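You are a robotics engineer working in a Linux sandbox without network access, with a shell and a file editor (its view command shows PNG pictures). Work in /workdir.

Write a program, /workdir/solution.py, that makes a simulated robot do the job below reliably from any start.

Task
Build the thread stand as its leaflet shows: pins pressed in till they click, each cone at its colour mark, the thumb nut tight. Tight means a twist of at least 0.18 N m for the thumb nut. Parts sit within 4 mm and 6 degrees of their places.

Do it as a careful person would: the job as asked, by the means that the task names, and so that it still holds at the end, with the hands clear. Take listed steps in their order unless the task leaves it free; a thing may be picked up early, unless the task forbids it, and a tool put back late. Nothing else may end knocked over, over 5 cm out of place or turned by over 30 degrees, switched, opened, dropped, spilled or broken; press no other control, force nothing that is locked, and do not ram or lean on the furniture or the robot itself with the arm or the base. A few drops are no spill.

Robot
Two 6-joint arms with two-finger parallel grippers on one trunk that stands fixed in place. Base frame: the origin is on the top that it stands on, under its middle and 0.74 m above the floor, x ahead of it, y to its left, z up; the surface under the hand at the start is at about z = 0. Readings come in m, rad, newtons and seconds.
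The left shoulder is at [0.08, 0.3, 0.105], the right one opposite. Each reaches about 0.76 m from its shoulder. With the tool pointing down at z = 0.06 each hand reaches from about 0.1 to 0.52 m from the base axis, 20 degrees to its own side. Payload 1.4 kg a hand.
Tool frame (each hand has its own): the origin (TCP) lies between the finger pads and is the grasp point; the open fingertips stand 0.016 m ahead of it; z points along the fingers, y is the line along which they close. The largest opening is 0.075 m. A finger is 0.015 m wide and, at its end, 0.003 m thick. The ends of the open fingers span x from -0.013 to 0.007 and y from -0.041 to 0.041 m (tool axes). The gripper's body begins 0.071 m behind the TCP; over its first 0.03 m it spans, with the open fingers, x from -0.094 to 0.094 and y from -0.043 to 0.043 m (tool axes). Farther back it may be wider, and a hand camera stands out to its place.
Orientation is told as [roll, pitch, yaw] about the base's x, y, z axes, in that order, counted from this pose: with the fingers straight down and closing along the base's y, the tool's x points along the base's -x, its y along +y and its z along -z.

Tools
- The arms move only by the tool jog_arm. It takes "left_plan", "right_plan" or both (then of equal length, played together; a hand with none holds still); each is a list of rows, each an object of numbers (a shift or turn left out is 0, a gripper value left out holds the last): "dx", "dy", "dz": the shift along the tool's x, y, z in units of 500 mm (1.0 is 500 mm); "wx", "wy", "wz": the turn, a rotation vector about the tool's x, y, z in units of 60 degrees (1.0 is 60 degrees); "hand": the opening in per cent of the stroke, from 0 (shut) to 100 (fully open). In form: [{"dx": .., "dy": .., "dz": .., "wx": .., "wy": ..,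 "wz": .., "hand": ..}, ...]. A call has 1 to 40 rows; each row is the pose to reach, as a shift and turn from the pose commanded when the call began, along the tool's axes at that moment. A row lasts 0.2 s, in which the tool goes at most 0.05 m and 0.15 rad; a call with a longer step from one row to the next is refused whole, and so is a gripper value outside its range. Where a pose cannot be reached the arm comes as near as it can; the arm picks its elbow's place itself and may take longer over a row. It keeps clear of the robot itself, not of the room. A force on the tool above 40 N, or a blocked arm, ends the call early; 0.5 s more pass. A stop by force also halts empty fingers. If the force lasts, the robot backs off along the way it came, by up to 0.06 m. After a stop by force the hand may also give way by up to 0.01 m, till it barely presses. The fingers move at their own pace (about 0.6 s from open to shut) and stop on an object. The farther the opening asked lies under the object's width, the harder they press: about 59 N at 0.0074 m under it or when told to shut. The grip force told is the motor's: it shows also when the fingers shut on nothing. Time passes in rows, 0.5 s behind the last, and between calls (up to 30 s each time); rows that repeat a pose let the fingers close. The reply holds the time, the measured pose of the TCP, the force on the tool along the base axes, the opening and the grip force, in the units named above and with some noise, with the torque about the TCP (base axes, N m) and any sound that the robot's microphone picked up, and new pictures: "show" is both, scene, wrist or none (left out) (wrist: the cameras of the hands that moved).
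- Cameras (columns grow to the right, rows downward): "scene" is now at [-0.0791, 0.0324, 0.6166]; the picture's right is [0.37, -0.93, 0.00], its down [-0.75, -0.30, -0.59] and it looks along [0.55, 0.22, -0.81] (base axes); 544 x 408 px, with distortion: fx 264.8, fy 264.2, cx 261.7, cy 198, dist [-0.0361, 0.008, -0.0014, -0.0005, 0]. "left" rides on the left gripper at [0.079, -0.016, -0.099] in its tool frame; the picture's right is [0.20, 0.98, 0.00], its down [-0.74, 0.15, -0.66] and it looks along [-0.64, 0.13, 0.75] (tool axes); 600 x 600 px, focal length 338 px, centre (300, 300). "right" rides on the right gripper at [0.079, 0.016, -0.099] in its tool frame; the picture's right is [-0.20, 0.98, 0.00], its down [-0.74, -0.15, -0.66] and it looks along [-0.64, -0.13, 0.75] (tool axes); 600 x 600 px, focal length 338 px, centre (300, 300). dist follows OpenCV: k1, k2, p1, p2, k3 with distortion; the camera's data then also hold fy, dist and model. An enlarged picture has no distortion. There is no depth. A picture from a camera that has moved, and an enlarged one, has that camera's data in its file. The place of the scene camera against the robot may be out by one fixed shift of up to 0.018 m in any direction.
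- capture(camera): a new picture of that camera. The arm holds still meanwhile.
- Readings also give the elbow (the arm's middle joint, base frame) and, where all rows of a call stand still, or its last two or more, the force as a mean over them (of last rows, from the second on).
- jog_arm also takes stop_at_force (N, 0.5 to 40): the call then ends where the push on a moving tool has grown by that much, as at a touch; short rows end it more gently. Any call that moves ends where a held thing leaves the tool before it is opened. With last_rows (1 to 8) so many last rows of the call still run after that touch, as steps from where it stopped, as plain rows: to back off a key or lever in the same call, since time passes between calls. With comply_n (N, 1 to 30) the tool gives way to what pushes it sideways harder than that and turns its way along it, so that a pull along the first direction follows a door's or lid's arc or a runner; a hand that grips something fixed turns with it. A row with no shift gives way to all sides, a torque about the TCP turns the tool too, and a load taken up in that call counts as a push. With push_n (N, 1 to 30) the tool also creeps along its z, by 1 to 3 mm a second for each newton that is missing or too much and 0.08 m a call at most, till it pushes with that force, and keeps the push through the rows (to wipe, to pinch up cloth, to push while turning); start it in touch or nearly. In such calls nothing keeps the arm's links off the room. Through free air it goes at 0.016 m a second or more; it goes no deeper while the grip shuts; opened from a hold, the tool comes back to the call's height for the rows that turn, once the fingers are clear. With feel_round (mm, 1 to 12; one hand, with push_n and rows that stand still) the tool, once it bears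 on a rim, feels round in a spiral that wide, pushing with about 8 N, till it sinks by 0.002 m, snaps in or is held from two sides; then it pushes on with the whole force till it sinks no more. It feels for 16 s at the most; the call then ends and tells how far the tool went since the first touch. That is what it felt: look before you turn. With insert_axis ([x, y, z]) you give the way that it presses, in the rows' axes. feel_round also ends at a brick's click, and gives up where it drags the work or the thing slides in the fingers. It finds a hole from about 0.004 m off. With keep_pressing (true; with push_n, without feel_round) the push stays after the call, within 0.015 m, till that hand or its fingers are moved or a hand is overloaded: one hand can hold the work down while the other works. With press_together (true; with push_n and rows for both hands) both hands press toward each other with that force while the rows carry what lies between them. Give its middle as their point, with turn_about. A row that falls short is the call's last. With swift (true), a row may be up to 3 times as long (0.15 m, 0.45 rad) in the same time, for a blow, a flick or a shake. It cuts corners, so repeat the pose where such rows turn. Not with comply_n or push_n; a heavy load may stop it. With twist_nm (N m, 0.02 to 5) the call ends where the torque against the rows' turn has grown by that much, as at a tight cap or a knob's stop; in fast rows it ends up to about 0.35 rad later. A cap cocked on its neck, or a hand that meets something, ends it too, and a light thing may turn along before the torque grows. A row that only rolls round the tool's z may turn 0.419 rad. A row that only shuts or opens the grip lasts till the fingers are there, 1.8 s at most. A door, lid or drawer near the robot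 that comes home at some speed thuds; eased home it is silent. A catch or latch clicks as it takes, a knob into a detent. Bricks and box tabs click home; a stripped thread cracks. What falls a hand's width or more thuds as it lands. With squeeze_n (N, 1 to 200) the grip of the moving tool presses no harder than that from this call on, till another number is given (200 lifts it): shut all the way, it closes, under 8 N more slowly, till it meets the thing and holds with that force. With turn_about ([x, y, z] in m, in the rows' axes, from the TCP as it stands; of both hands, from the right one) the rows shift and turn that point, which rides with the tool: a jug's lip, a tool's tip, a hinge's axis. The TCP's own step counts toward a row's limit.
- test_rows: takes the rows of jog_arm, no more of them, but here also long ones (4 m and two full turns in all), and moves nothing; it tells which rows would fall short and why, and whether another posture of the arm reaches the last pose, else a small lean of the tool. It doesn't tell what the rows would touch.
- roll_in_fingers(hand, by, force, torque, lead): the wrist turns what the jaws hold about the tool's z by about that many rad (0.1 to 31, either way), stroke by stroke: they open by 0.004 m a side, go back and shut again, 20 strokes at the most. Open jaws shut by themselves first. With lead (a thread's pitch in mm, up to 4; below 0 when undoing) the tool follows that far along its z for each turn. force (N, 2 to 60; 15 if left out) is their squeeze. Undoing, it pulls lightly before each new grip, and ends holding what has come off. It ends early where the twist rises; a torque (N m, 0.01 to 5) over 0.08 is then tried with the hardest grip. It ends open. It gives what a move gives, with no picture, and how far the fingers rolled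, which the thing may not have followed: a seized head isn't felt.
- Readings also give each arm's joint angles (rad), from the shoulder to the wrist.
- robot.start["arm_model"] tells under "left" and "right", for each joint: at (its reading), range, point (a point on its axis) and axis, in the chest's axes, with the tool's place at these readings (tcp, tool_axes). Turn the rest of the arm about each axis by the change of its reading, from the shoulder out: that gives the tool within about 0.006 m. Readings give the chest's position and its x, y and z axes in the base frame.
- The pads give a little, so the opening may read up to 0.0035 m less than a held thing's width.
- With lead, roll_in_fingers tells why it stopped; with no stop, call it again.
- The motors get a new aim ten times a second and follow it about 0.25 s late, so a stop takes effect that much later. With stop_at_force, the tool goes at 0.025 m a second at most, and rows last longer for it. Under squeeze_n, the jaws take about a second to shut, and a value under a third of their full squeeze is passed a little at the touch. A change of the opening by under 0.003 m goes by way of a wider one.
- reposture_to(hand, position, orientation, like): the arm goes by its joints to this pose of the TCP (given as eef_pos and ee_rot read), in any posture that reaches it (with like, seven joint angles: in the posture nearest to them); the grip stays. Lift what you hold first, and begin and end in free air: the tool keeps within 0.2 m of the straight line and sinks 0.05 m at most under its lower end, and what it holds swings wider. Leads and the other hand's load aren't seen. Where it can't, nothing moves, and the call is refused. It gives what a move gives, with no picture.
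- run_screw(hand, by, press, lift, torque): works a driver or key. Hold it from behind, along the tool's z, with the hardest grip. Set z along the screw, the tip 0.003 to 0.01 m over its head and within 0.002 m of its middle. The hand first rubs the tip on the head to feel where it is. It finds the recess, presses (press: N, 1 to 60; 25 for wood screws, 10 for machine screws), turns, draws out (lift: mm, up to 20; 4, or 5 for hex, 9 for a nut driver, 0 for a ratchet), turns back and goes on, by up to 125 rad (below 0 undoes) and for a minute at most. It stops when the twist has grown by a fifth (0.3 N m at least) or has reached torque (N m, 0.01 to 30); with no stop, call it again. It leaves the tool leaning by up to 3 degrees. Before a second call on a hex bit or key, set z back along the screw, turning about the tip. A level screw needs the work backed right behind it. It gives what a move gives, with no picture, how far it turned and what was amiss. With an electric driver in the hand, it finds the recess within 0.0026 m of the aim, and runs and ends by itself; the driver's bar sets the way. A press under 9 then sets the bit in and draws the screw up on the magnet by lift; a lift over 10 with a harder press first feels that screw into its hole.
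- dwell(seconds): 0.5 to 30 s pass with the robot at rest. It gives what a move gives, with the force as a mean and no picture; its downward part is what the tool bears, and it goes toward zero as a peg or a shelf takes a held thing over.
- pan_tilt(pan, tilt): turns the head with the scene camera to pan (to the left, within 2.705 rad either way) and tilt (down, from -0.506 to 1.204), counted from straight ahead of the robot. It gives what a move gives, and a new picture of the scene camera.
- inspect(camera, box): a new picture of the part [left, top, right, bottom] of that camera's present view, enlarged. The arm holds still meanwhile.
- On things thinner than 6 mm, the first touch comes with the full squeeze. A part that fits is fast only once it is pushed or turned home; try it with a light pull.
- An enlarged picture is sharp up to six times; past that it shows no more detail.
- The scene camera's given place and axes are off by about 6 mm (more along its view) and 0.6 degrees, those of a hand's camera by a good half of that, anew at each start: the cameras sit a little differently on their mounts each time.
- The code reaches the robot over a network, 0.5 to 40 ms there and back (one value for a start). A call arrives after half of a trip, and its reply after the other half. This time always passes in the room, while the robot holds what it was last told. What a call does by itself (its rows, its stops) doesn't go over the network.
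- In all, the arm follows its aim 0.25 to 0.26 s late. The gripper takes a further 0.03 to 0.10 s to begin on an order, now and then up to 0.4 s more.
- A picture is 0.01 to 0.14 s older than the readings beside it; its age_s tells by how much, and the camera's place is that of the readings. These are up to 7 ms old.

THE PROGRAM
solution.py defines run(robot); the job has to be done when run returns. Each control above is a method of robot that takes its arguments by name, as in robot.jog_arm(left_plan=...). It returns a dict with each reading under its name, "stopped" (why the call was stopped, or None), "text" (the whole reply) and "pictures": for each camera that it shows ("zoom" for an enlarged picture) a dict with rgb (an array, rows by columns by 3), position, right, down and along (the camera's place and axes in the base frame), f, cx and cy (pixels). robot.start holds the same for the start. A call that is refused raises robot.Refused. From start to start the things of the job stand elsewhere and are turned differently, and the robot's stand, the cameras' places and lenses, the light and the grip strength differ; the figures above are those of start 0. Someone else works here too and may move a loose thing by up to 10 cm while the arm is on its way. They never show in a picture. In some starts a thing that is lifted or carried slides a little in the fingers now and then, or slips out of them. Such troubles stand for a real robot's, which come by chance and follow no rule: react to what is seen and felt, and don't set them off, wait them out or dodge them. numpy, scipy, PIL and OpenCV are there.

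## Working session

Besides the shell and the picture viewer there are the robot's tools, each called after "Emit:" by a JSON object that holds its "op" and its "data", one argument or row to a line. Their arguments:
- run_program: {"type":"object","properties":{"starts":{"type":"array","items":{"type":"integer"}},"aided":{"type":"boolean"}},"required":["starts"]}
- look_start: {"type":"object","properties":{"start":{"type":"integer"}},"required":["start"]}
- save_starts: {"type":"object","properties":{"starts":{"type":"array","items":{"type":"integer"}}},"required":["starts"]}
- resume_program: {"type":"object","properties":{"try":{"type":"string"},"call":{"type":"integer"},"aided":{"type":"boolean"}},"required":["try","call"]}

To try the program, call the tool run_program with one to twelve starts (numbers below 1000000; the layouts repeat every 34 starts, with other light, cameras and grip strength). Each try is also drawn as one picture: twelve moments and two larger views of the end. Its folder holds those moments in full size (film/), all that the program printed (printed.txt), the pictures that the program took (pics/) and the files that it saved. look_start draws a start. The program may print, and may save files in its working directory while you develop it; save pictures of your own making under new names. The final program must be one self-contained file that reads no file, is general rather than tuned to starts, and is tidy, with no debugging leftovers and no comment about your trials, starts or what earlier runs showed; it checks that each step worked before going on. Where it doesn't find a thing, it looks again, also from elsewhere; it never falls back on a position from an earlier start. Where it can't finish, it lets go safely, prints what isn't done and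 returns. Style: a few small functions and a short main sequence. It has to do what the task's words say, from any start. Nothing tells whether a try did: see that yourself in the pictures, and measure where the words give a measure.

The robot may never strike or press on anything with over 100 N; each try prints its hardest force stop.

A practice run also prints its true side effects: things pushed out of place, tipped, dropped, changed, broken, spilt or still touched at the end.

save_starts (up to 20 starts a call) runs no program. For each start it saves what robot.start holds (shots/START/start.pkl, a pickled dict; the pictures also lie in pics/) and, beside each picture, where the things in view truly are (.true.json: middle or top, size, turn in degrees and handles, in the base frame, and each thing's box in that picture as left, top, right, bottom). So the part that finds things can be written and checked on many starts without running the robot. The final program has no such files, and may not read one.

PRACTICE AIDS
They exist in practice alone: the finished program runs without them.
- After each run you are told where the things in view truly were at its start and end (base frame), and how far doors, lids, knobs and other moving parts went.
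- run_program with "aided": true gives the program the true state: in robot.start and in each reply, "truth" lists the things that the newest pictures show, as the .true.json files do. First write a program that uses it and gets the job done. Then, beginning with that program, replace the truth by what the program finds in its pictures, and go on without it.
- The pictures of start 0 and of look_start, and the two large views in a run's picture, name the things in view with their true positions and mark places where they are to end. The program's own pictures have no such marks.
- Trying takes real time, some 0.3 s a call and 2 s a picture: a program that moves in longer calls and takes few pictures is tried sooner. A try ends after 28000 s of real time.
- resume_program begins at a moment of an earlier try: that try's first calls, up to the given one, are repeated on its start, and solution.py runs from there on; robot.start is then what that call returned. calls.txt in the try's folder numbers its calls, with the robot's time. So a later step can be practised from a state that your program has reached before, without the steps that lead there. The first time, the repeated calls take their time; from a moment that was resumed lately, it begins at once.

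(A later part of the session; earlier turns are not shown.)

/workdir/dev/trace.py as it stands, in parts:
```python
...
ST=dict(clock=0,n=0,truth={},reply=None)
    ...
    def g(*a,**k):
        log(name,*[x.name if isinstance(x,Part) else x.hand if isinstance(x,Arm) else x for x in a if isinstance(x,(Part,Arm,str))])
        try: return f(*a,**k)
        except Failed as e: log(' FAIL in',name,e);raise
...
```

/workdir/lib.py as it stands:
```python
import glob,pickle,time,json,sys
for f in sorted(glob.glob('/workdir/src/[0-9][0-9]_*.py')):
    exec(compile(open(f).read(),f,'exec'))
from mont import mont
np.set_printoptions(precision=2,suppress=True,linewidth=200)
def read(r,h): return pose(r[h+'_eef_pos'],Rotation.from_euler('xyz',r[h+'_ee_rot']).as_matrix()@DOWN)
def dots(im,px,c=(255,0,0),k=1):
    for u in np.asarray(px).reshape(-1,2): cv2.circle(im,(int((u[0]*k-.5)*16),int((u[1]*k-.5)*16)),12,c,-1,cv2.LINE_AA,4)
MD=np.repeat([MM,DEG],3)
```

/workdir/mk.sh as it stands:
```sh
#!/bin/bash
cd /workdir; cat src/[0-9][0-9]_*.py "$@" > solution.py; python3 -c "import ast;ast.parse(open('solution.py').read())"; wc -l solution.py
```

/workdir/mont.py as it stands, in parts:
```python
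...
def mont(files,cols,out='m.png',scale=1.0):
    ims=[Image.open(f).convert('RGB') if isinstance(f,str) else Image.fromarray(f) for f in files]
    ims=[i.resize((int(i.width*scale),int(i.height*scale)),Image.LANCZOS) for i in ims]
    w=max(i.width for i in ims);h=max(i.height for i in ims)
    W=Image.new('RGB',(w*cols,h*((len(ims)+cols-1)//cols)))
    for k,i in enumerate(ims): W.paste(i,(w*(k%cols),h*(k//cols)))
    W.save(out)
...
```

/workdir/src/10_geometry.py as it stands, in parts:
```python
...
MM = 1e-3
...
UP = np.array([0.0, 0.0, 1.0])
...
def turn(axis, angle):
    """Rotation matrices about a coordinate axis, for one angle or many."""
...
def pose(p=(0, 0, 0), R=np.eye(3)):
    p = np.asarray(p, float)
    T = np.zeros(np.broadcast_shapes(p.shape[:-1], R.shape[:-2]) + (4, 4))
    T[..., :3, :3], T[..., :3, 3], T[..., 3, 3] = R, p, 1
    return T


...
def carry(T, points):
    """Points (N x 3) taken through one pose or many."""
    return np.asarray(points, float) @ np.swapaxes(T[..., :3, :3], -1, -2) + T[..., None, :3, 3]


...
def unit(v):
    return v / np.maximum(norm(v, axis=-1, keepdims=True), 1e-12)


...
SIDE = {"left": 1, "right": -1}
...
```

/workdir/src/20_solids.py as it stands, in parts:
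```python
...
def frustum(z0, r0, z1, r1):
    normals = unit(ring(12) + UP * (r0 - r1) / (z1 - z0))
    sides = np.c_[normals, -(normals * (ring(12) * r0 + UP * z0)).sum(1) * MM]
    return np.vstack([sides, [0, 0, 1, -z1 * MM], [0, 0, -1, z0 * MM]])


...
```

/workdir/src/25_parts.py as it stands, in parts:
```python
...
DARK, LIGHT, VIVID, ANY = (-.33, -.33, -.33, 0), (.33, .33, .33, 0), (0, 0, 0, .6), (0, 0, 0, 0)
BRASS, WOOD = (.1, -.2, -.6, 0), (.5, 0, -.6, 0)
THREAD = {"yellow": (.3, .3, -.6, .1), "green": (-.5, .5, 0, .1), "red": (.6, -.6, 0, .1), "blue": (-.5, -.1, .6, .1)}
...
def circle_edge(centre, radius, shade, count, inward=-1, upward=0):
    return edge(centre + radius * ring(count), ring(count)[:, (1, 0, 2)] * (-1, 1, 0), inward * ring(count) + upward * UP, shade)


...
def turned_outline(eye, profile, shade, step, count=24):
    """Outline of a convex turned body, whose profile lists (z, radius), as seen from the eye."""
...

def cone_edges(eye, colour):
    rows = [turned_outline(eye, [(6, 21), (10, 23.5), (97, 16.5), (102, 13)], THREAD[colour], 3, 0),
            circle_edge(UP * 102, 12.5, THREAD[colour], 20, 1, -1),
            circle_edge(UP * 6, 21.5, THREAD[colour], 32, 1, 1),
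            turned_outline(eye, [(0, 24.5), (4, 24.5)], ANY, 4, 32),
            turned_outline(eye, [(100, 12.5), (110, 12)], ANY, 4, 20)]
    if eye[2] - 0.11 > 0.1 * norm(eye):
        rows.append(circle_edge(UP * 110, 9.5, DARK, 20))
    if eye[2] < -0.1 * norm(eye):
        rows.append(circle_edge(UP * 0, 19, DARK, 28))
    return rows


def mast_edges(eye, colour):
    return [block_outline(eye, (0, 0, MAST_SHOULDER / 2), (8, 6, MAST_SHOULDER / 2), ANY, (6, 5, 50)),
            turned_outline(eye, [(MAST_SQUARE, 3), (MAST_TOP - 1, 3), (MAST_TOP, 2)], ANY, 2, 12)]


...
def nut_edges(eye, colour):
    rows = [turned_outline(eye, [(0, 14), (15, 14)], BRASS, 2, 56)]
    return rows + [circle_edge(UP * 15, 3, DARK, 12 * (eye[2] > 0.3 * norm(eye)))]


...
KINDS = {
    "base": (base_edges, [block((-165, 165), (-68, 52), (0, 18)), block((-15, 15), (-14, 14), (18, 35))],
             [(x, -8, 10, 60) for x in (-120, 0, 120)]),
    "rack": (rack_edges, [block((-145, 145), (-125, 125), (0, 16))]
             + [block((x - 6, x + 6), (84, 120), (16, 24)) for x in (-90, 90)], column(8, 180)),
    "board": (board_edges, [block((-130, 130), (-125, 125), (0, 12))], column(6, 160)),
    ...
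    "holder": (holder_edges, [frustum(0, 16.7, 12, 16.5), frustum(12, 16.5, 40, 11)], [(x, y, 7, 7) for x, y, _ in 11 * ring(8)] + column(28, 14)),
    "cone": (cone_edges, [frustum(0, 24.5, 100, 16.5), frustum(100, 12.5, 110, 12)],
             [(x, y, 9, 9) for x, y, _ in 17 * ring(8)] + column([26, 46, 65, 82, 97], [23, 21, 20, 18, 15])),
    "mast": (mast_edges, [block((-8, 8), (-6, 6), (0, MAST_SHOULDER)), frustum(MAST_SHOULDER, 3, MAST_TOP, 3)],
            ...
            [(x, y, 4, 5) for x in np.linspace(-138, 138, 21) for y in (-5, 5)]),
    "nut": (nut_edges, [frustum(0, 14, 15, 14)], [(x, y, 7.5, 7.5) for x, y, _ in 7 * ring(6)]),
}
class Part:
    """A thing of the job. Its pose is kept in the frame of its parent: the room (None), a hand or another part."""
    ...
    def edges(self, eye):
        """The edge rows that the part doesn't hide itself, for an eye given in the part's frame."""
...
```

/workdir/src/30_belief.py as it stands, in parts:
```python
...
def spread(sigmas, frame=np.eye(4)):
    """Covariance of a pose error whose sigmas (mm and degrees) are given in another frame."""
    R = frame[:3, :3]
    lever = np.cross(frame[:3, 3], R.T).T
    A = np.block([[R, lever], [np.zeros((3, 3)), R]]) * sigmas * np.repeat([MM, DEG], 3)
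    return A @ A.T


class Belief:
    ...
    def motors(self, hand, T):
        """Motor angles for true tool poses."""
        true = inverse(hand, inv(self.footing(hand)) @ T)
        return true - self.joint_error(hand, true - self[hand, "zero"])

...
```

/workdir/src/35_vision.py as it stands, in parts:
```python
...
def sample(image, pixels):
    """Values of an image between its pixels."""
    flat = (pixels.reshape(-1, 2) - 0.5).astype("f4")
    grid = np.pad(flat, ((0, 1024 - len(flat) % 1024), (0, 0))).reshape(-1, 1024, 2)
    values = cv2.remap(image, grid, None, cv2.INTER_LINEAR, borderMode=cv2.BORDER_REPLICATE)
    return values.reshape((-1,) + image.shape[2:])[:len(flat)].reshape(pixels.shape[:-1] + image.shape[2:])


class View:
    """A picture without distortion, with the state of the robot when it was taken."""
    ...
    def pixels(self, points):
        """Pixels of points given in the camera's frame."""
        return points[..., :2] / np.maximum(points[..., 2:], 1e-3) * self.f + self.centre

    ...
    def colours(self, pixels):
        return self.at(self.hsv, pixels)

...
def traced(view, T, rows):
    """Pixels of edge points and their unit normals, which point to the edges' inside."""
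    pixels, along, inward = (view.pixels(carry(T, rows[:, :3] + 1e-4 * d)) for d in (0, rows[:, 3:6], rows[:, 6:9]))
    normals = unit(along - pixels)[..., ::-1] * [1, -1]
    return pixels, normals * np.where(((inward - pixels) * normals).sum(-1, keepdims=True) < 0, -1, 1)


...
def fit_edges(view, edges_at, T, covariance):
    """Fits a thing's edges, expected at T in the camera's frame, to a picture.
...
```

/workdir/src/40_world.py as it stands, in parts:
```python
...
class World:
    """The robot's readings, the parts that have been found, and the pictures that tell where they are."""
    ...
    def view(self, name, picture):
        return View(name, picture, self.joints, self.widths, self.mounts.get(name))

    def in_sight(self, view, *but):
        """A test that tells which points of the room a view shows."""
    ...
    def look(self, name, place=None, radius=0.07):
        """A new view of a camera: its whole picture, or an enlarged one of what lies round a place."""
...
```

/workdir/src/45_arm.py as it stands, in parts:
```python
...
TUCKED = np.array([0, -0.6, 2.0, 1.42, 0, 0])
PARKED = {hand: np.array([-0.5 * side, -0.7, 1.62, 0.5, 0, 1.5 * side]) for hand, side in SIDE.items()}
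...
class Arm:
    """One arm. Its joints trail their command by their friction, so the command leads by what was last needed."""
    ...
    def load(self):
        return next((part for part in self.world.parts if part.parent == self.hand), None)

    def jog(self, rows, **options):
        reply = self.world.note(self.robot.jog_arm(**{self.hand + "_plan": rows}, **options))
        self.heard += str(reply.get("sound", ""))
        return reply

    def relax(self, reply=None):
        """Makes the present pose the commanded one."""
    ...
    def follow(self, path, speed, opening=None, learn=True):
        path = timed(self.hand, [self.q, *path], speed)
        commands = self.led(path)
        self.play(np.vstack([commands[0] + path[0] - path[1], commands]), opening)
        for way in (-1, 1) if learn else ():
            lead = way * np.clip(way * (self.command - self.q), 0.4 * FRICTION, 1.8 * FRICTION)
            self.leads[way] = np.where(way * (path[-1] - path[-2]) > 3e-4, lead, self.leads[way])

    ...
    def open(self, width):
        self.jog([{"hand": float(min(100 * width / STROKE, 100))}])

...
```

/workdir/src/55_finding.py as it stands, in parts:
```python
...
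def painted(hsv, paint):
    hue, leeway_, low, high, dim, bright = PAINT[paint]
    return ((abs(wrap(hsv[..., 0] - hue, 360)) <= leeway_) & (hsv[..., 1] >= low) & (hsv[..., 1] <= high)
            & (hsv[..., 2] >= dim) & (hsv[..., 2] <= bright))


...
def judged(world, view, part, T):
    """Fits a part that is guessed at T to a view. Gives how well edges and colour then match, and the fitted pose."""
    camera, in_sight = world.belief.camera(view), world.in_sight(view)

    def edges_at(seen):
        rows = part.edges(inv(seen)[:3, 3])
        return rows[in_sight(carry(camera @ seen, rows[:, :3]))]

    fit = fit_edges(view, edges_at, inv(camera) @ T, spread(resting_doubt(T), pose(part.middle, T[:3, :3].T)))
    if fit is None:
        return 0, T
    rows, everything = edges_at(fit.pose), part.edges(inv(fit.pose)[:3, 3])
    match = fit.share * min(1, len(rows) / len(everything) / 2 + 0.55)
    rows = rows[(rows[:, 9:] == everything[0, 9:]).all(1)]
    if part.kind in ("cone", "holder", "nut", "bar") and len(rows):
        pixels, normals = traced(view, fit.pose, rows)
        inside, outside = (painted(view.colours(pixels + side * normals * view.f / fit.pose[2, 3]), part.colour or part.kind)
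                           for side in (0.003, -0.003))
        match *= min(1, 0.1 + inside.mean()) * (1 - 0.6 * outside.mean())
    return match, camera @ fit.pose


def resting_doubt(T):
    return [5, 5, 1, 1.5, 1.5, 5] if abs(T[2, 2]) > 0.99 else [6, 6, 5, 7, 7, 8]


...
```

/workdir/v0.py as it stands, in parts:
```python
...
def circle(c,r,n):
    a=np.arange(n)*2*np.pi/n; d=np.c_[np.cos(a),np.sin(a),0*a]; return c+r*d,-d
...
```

```bash
cd /workdir && ls runs runs/010_start2 runs/010_start2/ov | head -120 | tr '\n' ' '; ls shots | tr '\n' ' '; cat mont.py; cat lay.py
```

```text
runs: 003_start1 004_start12 004_start2 004_start6 005_start19 006_start12 007_start12 007_start20 007_start26 007_start8 008_start12 008_start15 008_start26 008_start7 009_start2 010_start2 011_start15 011_start2  runs/010_start2: calls.txt film film.png fits.pkl log.txt out.pkl ov pics printed.txt solution.py  runs/010_start2/ov: 001.jpg 001_raw.jpg 002.jpg 002_raw.jpg 003.jpg 003_raw.jpg 004.jpg 004_raw.jpg 005.jpg 005_raw.jpg 006.jpg 006_raw.jpg 007.jpg 007_raw.jpg 008.jpg 008_raw.jpg 009.jpg 009_raw.jpg 010.jpg 010_raw.jpg 011.jpg 011_raw.jpg 012.jpg 012_raw.jpg 013.jpg 013_raw.jpg 014.jpg 014_raw.jpg 015.jpg 016.jpg 016_raw.jpg 017.jpg 017_raw.jpg 018.jpg 018_raw.jpg 019.jpg 019_raw.jpg 020.jpg 020_raw.jpg 021.jpg 021_raw.jpg 022.jpg 022_raw.jpg 023.jpg 023_raw.jpg 024.jpg 024_raw.jpg 025.jpg 025_raw.jpg 0 1 10 11 12 13 14 15 16 17 18 19 2 20 21 22 23 24 25 26 27 28 29 3 30 31 32 33 4 5 6 7 8 9 import sys
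from PIL import Image
def mont(files,cols,out='m.png',scale=1.0):
    ims=[Image.open(f).convert('RGB') if isinstance(f,str) else Image.fromarray(f) for f in files]
    ims=[i.resize((int(i.width*scale),int(i.height*scale)),Image.LANCZOS) for i in ims]
    w=max(i.width for i in ims);h=max(i.height for i in ims)
    W=Image.new('RGB',(w*cols,h*((len(ims)+cols-1)//cols)))
    for k,i in enumerate(ims): W.paste(i,(w*(k%cols),h*(k//cols)))
    W.save(out)
if __name__=='__main__':
    mont(sys.argv[3:],int(sys.argv[1]),'/workdir/m.png',float(sys.argv[2]))
import json,pickle
def things(s):
    T={}
    for c in ['scene','left','right']:
        for t in json.load(open(f'shots/{s}/pics/000_{c}.true.json'))['things']:
            T[(t['name'],tuple(t['centre']))]=t
    return list(T.values())
if __name__=='__main__':
  ab={'thread stand base':'BASE','cone dish':'d','cone holder':'h','steel mast':'M','thread guide bar':'bar','spool pin':'p','thumb nut':'nut'}
  sz={}
  for s in range(34):
    T=sorted(things(s),key=lambda t:ab.get(t['name'],'c'+t['name']))
    o=[]
    for t in T:
        sz.setdefault(t['name'],set()).add(tuple(t['size']))
        n=ab.get(t['name'],t['name'][:3])
        if n in('p','bar') and t['tilt']==0: continue
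        c=t['centre']
        o.append(f"{n}({c[0]*100:.0f},{c[1]*100:.0f}"+(f" y{t['yaw']:.0f}" if n in('BASE',) or t['tilt']>3 else '')+(f" T{t['tilt']} z{c[2]*1000:.0f}" if t['tilt']>1 else '')+")")
    print(s,' '.join(o))
  print(sz)
```

View /workdir/start0/pics/000_scene.png

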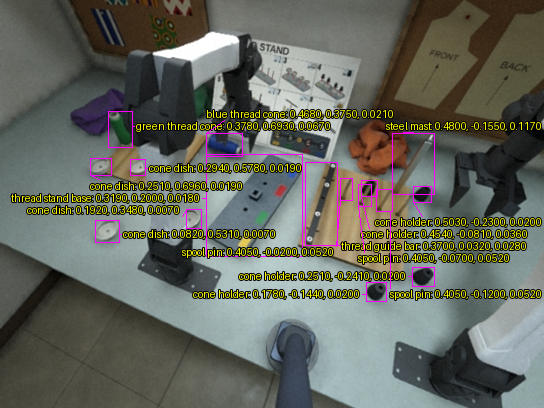

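```bash
cd /workdir && grep -n "see#" runs/010_start2/log.txt | awk '{print $3,$4,$5,$6,$7,$8}' | tr '\n' ';' | cut -c1-2500; python3 mont.py 3 1 runs/010_start2/ov/01[1-6]_raw.jpg runs/010_start2/ov/010_raw.jpg
```

```text
see#1 scene base share 1.00 of;see#2 scene base share 1.00 of;see#3 scene base share 1.00 of;see#4 scene base share 1.00 of;see#3 scene rack share 0.94 of;see#4 scene rack share 0.90 of;see#5 scene rack share 0.87 of;see#6 scene rack share 0.89 of;see#7 scene rack share 1.00 of;see#8 scene rack share 0.86 of;see#9 scene board share 1.00 of;see#10 scene board share 0.80 of;see#1 scene board share 0.80 of;see#2 scene board share 0.76 of;see#3 scene board share 0.70 of;see#4 scene board share 0.74 of;see#3 scene pin share 1.00 of;see#4 scene pin share 0.99 of;see#5 scene pin share 1.00 of;see#6 scene pin share 0.99 of;see#5 scene pin share 0.97 of;see#6 scene pin share 0.97 of;see#5 scene pin share 0.93 of;see#6 scene pin share 0.97 of;see#8 scene pin share 0.97 of;see#5 scene pin share 0.99 of;see#6 scene pin share 0.97 of;see#8 scene pin share 0.97 of;see#5 scene mast share 0.95 of;see#6 scene mast share 0.89 of;see#8 scene mast share 1.00 of;see#3 scene bar share 0.99 of;see#4 scene bar share 0.98 of;see#5 scene bar share 0.98 of;see#6 scene bar share 0.97 of;see#4 scene blue cone share 0.78;see#5 scene holder share 1.00 of;see#3 scene holder share 1.00 of;see#5 scene holder share 1.00 of;see#3 scene holder share 1.00 of;see#2 scene dish share 0.95 of;see#1 scene dish share 0.97 of;see#2 scene dish share 0.95 of;see#1 scene dish share 0.99 of;see#2 scene nut share 0.93 of;see#11 left base share 0.95 of;see#11 left rack share 0.88 of;see#11 left board share 0.94 of;see#12 right base share 0.94 of;see#12 right rack share 1.00 of;see#12 right board share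 0.68 of;see#13 scene nut share 0.80 of;see#14 scene blue cone share 0.54;see#15 scene holder share 0.00 of;see#16 scene dish share 0.96 of;see#17 scene mast share 0.80 of;see#18 left nut share 0.63 of;see#19 right rack share 0.82 of;see#19 right pin share 0.90 of;see#20 right rack share 0.79 of;see#20 right pin share 0.89 of;see#21 right pin share 0.96 of;see#22 right base share 0.90 of;see#22 right pin share 0.85 of;see#23 scene base share 0.97 of;see#23 scene pin share 0.83 of;see#24 right base share 1.00 of;see#24 right pin share 0.80 of;see#25 scene base share 0.99 of;see#25 scene pin share 0.95 of;
```

View /workdir/m.png

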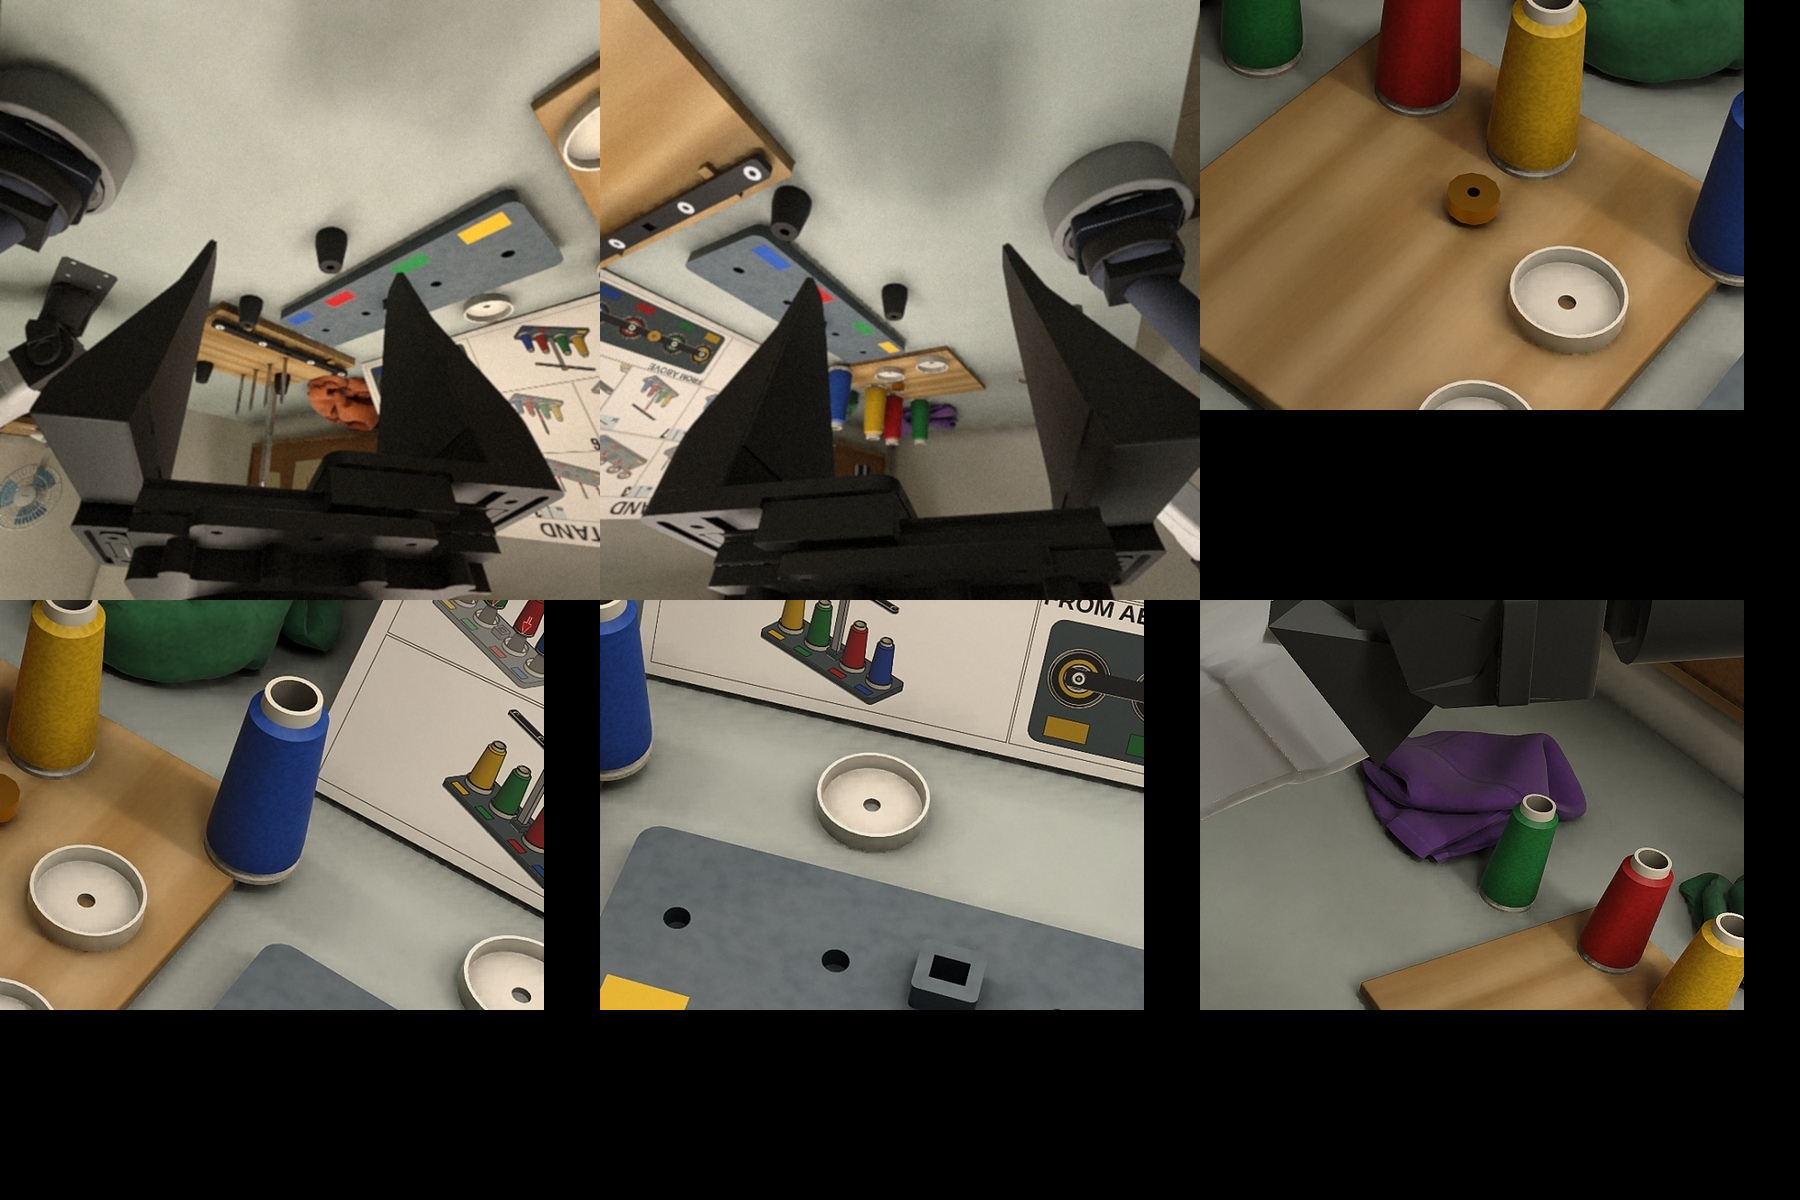

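```bash
cd /workdir && cat > c1.py <<'E'
from lib import *
def fits(d):
    f=open(d+'/fits.pkl','rb');o=[]
    while True:
        try:o.append(pickle.load(f))
        except EOFError: return o
def mkview(d,e):
    rgb=cv2.imread(f'{d}/ov/{e[0]:03d}_raw.jpg')[...,::-1].copy()
    return View('scene',dict(rgb=rgb,right=[1,0,0],down=[0,1,0],along=[0,0,1],position=[0,0,0],f=e[2],cx=e[3][0],cy=e[3][1]),{},{})
def crop(v,p,T,k=4,m=12,draw=True):
    rows=p.edges(inv(T)[:3,3]);px=v.pixels(carry(T,rows[:,:3]));a=np.maximum(px.min(0).astype(int)-m,0);b=px.max(0).astype(int)+m
    im=cv2.resize((255*(v.rgb[a[1]:b[1],a[0]:b[0]]/255)**.7).astype('u1'),None,fx=k,fy=k,interpolation=cv2.INTER_CUBIC)
    if draw: dots(im,px-a,k=k)
    return im,a
if __name__=='__main__':
    d='runs/010_start2';F=fits(d);e=[e for e in F if e[0]==14][0];v=mkview(d,e);p=Part('cone','blue')
    im,a=crop(v,p,e[6]);print(a,e[2],e[3],e[6])
    e=[e for e in F if e[0]==18][0];v=mkview(d,e);im2,a=crop(v,Part('nut'),e[6],2);print(a,e[2],e[3],e[6])
    mont([im,im2],2)
E
python3 c1.py
```

```text
[188 128] 1550.0 [-178.8   48.7] [[-0.88  0.2   0.43  0.21]
 [-0.33 -0.9  -0.27  0.09]
 [ 0.34 -0.38  0.86  0.75]
 [ 0.    0.    0.    1.  ]]
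[128 127] 1893.5 [274.8 681.3] [[-0.37  0.92 -0.12  0.  ]
 [ 0.11  0.17  0.98 -0.04]
 [ 0.92  0.35 -0.16  0.16]
 [ 0.    0.    0.    1.  ]]
```

View /workdir/m.png

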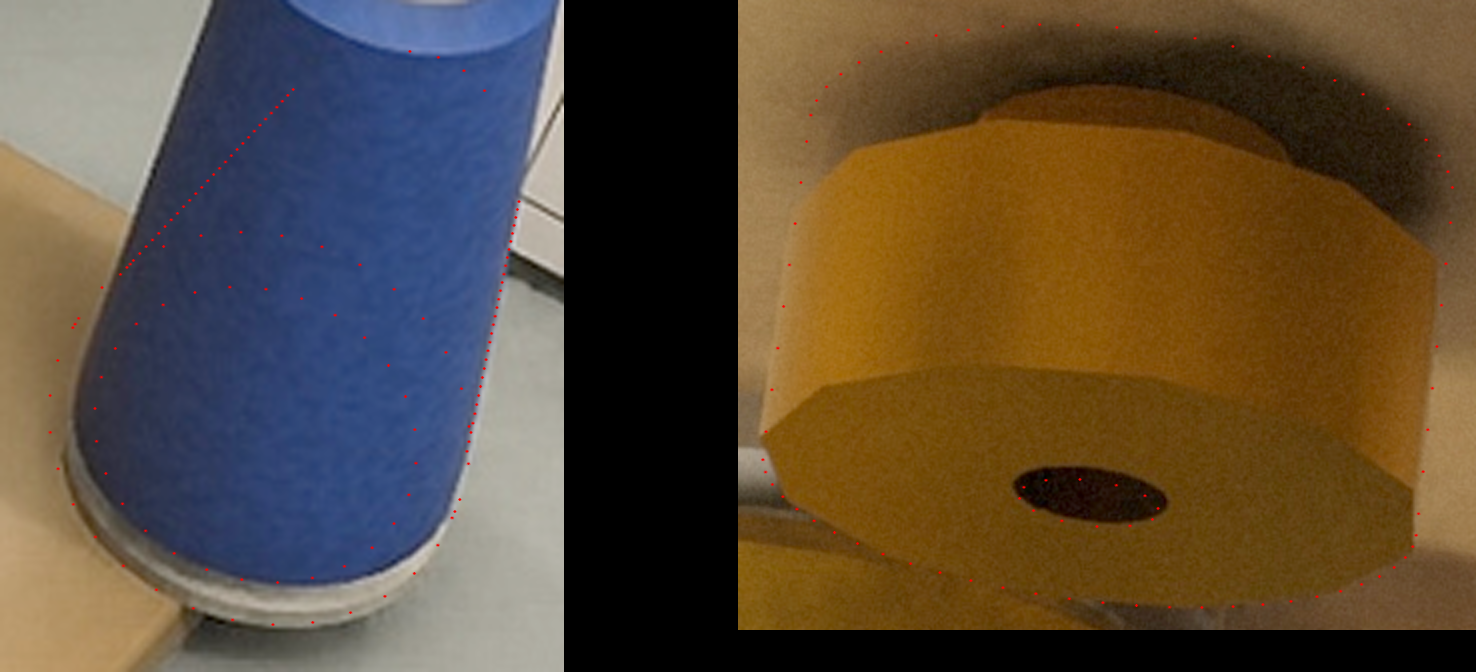

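```bash
cd /workdir && cat > c2.py <<'E'
from c1 import *
from scipy.optimize import least_squares
def unwrap(v,T,zs=(-25,135),rs=32,k=6,grid=5):
    eye=inv(T)[:3,3];lat=unit(np.cross(UP,eye));z,r=np.mgrid[zs[1]:zs[0]:-1/k,-rs:rs:1/k]
    P=(r[...,None]*lat+z[...,None]*UP)*MM;im=sample((255*(v.rgb/255)**.7).astype('u1'),v.pixels(carry(T,P.reshape(-1,3))).reshape(z.shape+(2,))).copy()
    for zz in range(0,zs[1],grid):
        for rr in range(-rs//grid*grid,rs,grid): cv2.circle(im,(int((rr+rs)*k),int((zs[1]-zz)*k)),1,(255,0,0) if zz%(2*grid)==0 and rr%(2*grid)==0 else (0,255,0),-1)
        if zz%(2*grid)==0: cv2.putText(im,str(zz),(0,int((zs[1]-zz)*k)),0,.4,(255,0,255))
    return im
if __name__=='__main__':
  d='runs/010_start2';F=fits(d);up=[e for e in F if e[0]==13][0][6][:3,2];print(up,[e for e in F if e[0]==16][0][6][:3,2])
  e=[e for e in F if e[0]==14][0];v=mkview(d,e)
  top=np.array([293.5,695.5-600]);bot=np.array([255.5,844-600])
  p=least_squares(lambda p:np.r_[v.pixels(p)-bot,v.pixels(p+.11*up)-top],[.2,.1,.75]);print(p.x,p.fun)
  x=unit(np.cross(up,[0,0,1]));T=pose(p.x,np.c_[x,np.cross(up,x),up])
  e=[e for e in F if e[0]==18][0]
  mont([unwrap(v,T),crop(v,Part('cone','blue'),T)[0],unwrap(mkview(d,e),e[6],(-8,24),18,20,1)],3)
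E
python3 c2.py
```

```text
[ 0.02 -0.77 -0.64] [-0.   -0.69 -0.73]
[0.24 0.11 0.86] [-2.34 -0.68  2.15  0.62]
```

View /workdir/m.png

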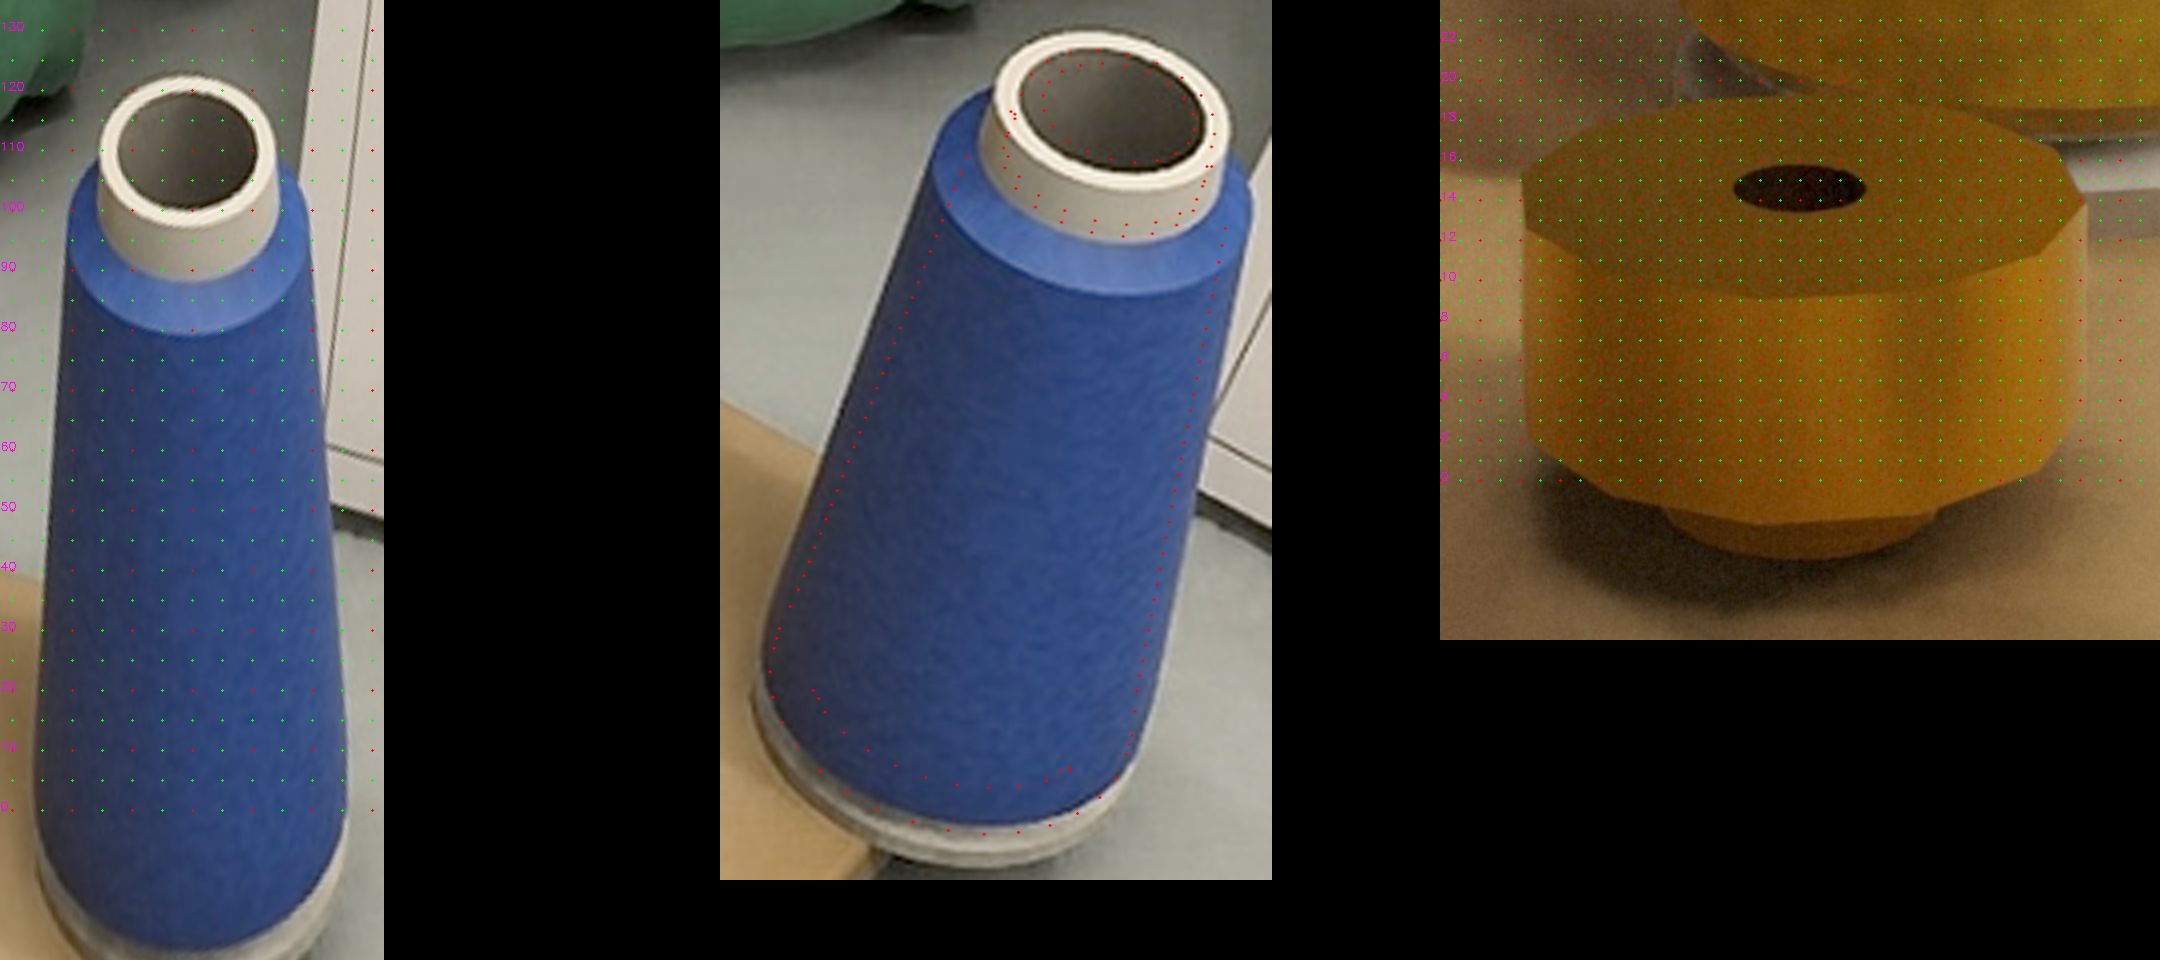

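```bash
cd /workdir && python3 - <<'E'
s=open('src/25_parts.py').read()
a=s.index('def cone_edges');b=s.index('def mast_edges')
s=s[:a]+'''def cone_edges(eye, colour):
    rows = [turned_outline(eye, [(6, 21), (10, 24.5), (97.5, 18.8), (102, 14.3)], THREAD[colour], 3, 36),
            circle_edge(UP * 102, 14.3, THREAD[colour], 20, 1, -1),
            turned_outline(eye, [(0, 24.5), (2.5, 24.5)], ANY, 4, 32),
            turned_outline(eye, [(100, 14.3), (110, 13.6)], ANY, 4, 20)]
    if eye[2] - 0.11 > 0.1 * norm(eye):
        rows.append(circle_edge(UP * 110, 11, DARK, 20))
    if eye[2] < -0.1 * norm(eye):
        rows.append(circle_edge(UP * 0, 19, DARK, 28))
    return rows


'''+s[b:]
s=s.replace('''    rows = [turned_outline(eye, [(0, 14), (15, 14)], BRASS, 2, 56)]
''','''    rows = [turned_outline(eye, [(3, 13.8), (15, 13.8)], BRASS, 2, 56)]
''')
s=s.replace('[frustum(0, 24.5, 100, 16.5), frustum(100, 12.5, 110, 12)]','[frustum(0, 25, 98, 18.8), frustum(98, 14.4, 110, 13.6)]').replace('[23, 21, 20, 18, 15]','[24, 23, 21.5, 20, 17]')
s=s.replace('[frustum(0, 14, 15, 14)]','[frustum(3, 14, 15, 14)]')
open('src/25_parts.py','w').write(s)
E
cat >> c2.py <<'E'
  pt=Part('cone','blue');T=pose(T[:3,3]*.94,T[:3,:3])@pose((0,0,-.0066))
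  f=fit_edges(v,lambda T:pt.edges(inv(T)[:3,3]),T,spread([10,10,10,1,1,1]));print(f.share,f.pose[:3,3])
  e=[e for e in F if e[0]==18][0];v2=mkview(d,e);n=Part('nut');g=fit_edges(v2,lambda T:n.edges(inv(T)[:3,3]),e[6],spread([2,2,2,2,2,2]));print(g.share)
  mont([unwrap(v,f.pose),crop(v,pt,f.pose)[0],crop(v2,n,g.pose,2)[0]],3,scale=.8)
E
python3 c2.py
```

```text
[ 0.02 -0.77 -0.64] [-0.   -0.69 -0.73]
[0.24 0.11 0.86] [-2.34 -0.68  2.15  0.62]
0.8192771084337349 [0.22 0.1  0.81]
0.5487804878048781
```

View /workdir/m.png

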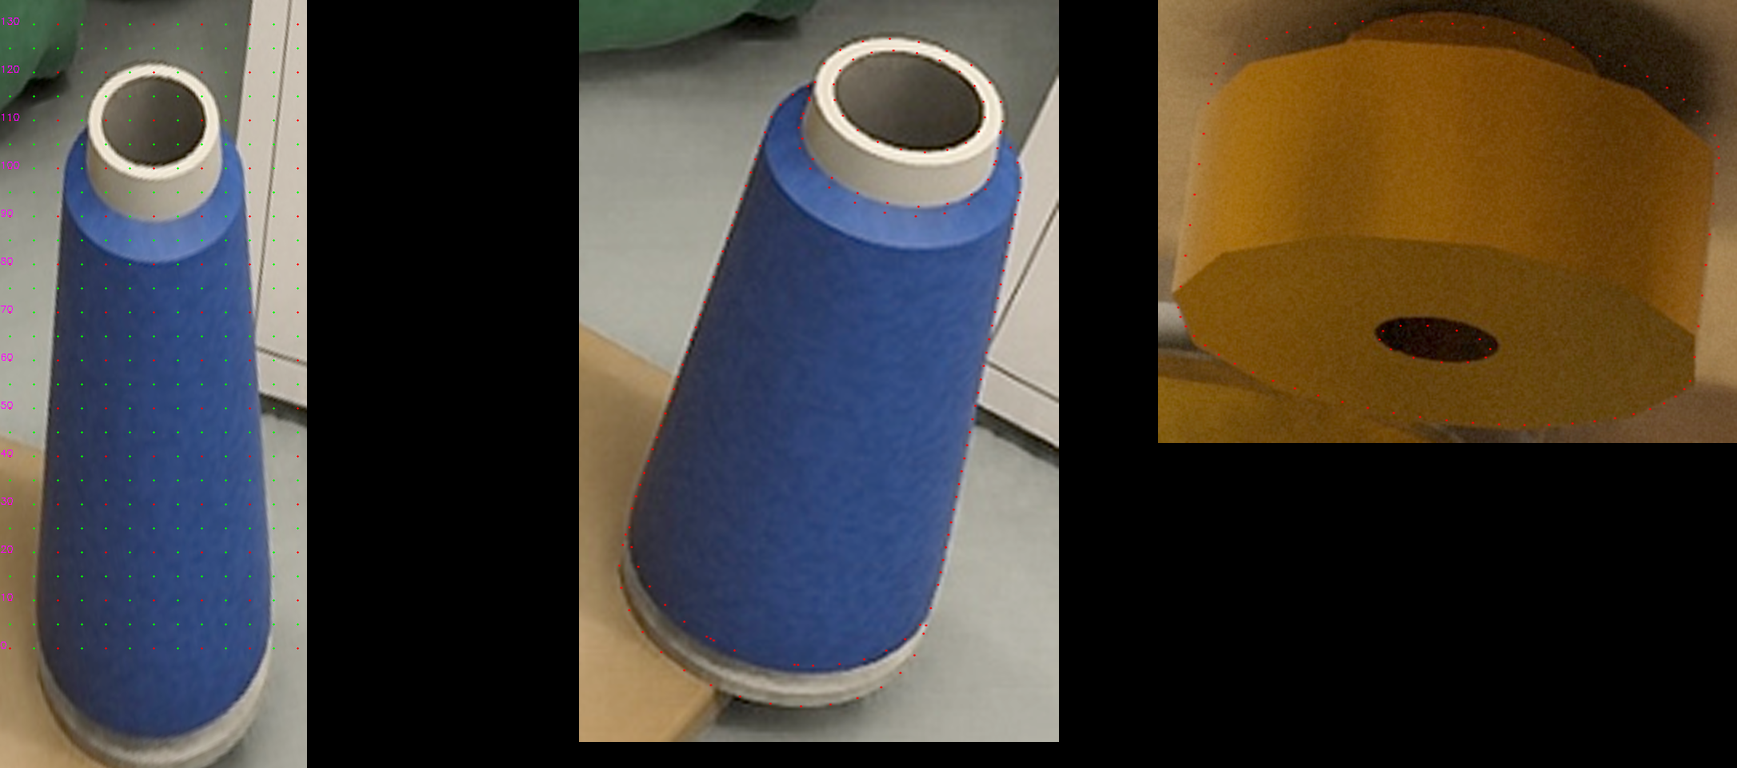

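```bash
cd /workdir && python3 - <<'E'
s=open('src/25_parts.py').read()
s=s.replace('[(3, 13.8), (15, 13.8)]','[(4, 13.8), (15, 13.8)]').replace('[frustum(3, 14, 15, 14)]','[frustum(4, 14, 15, 14)]')
s=s.replace('(102, 14.3)], THREAD','(103, 14)], THREAD').replace('UP * 102, 14.3','UP * 103, 14').replace('(100, 14.3), (110, 13.6)','(100, 14.2), (110, 13.5)').replace('[(6, 21), (10, 24.5)','[(6, 22), (9.5, 24.5)')
open('src/25_parts.py','w').write(s)
s=open('src/55_finding.py').read()
a=s.index('    rows, everything = edges_at');b=s.index('def resting_doubt')
s=s[:a]+'''    eye = inv(fit.pose)[:3, 3]
    match = fit.share * min(1, len(edges_at(fit.pose)) / len(part.edges(eye)) / 2 + 0.55)
    outline = KINDS[part.kind][0](eye, part.colour)[0]
    outline = outline[in_sight(carry(camera @ fit.pose, outline[:, :3]))]
    if part.kind in ("cone", "holder", "nut", "bar") and len(outline):
        pixels, normals = traced(view, fit.pose, outline)
        inside, outside = (painted(view.colours(pixels + side * normals * view.f / fit.pose[2, 3]), part.colour or part.kind)
                           for side in (0.003, -0.003))
        match *= min(1, 0.2 + inside.mean()) * (1 - 0.5 * outside.mean())
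    return match, camera @ fit.pose


'''+s[b:]
open('src/55_finding.py','w').write(s)
s=open('src/45_arm.py').read()
s=s.replace('reply.get("sound", "")','reply.get("heard") or ""')
open('src/45_arm.py','w').write(s)
E
export OMP_NUM_THREADS=1 OPENBLAS_NUM_THREADS=1; (python3 s1.py runs/008_start{7,12} runs/010_start2 & python3 s1.py runs/008_start{15,26}; wait)
```

```text
15 30s MISSING []  holder(45,-47 T100/100 e12)
7 32s MISSING []  rack(36,-47 T0?) board(36,18 T0?) pin(40,-47 T0/0 e52) pin(40,-52 T0/0 e102) pin(40,-57 T1/0 e152) green cone(31,39 T95/94 e12) nut(28,16 T1?)
12 34s MISSING ['holder']  blue cone(44,18 T92/94 e14) nut(39,40 T1?)
26 39s MISSING ['green cone', 'red cone', 'dish']  holder(18,-15 T103/100 e8) holder(41,-32 T34/32 e7) nut(36,47 T98/0 e17)
2 32s MISSING ['yellow cone']  rack(37,-27 T0?) board(37,38 T0?) pin(40,-27 T0/0 e51) pin(40,-32 T0/0 e101) pin(40,-37 T0/0 e151) nut(40,38 T1?)
```

```bash
cd /workdir && cat > dev/t3.py <<'E'
def run(robot):
    W=World(robot);W.arms={h:Arm(W,h) for h in SIDE};truth={}
    for h,a in W.arms.items():
        a.relax();T=a.tool;a.follow([a.motors(pose(T[:3,3]+.05*UP,turn(1,-.2)@T[:3,:3])),TUCKED,PARKED[h]],.85,learn=False)
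    V=[]
    for y in(.66,.33,0,-.33,-.66):
        for x in(.18,.45):
            V.append(W.look('scene',np.array([x,y,.03]),.2))
            for t in ST['reply'].get('truth',[]): truth[t['name'],tuple(t.get('centre',()))]=t
    pickle.dump(dict(start=robot.start,tiles=[v.picture for v in V],joints=W.joints,truth=list(truth.values())),open('out.pkl','wb'))
E
./mk.sh dev/trace.py dev/t3.py; python3 -c "
import pickle;o=pickle.load(open('runs/008_start26/out.pkl','rb'));print(type(o['start']['truth']),o['start']['truth'][0])"
```

```text
1527 solution.py
<class 'list'> {'name': 'thread stand base', 'centre': [0.401, 0.156, 0.018], 'size': [0.33, 0.12, 0.035], 'yaw': 104.0, 'tilt': 0, 'foot_top_z': [0.0, 0.035]}
```

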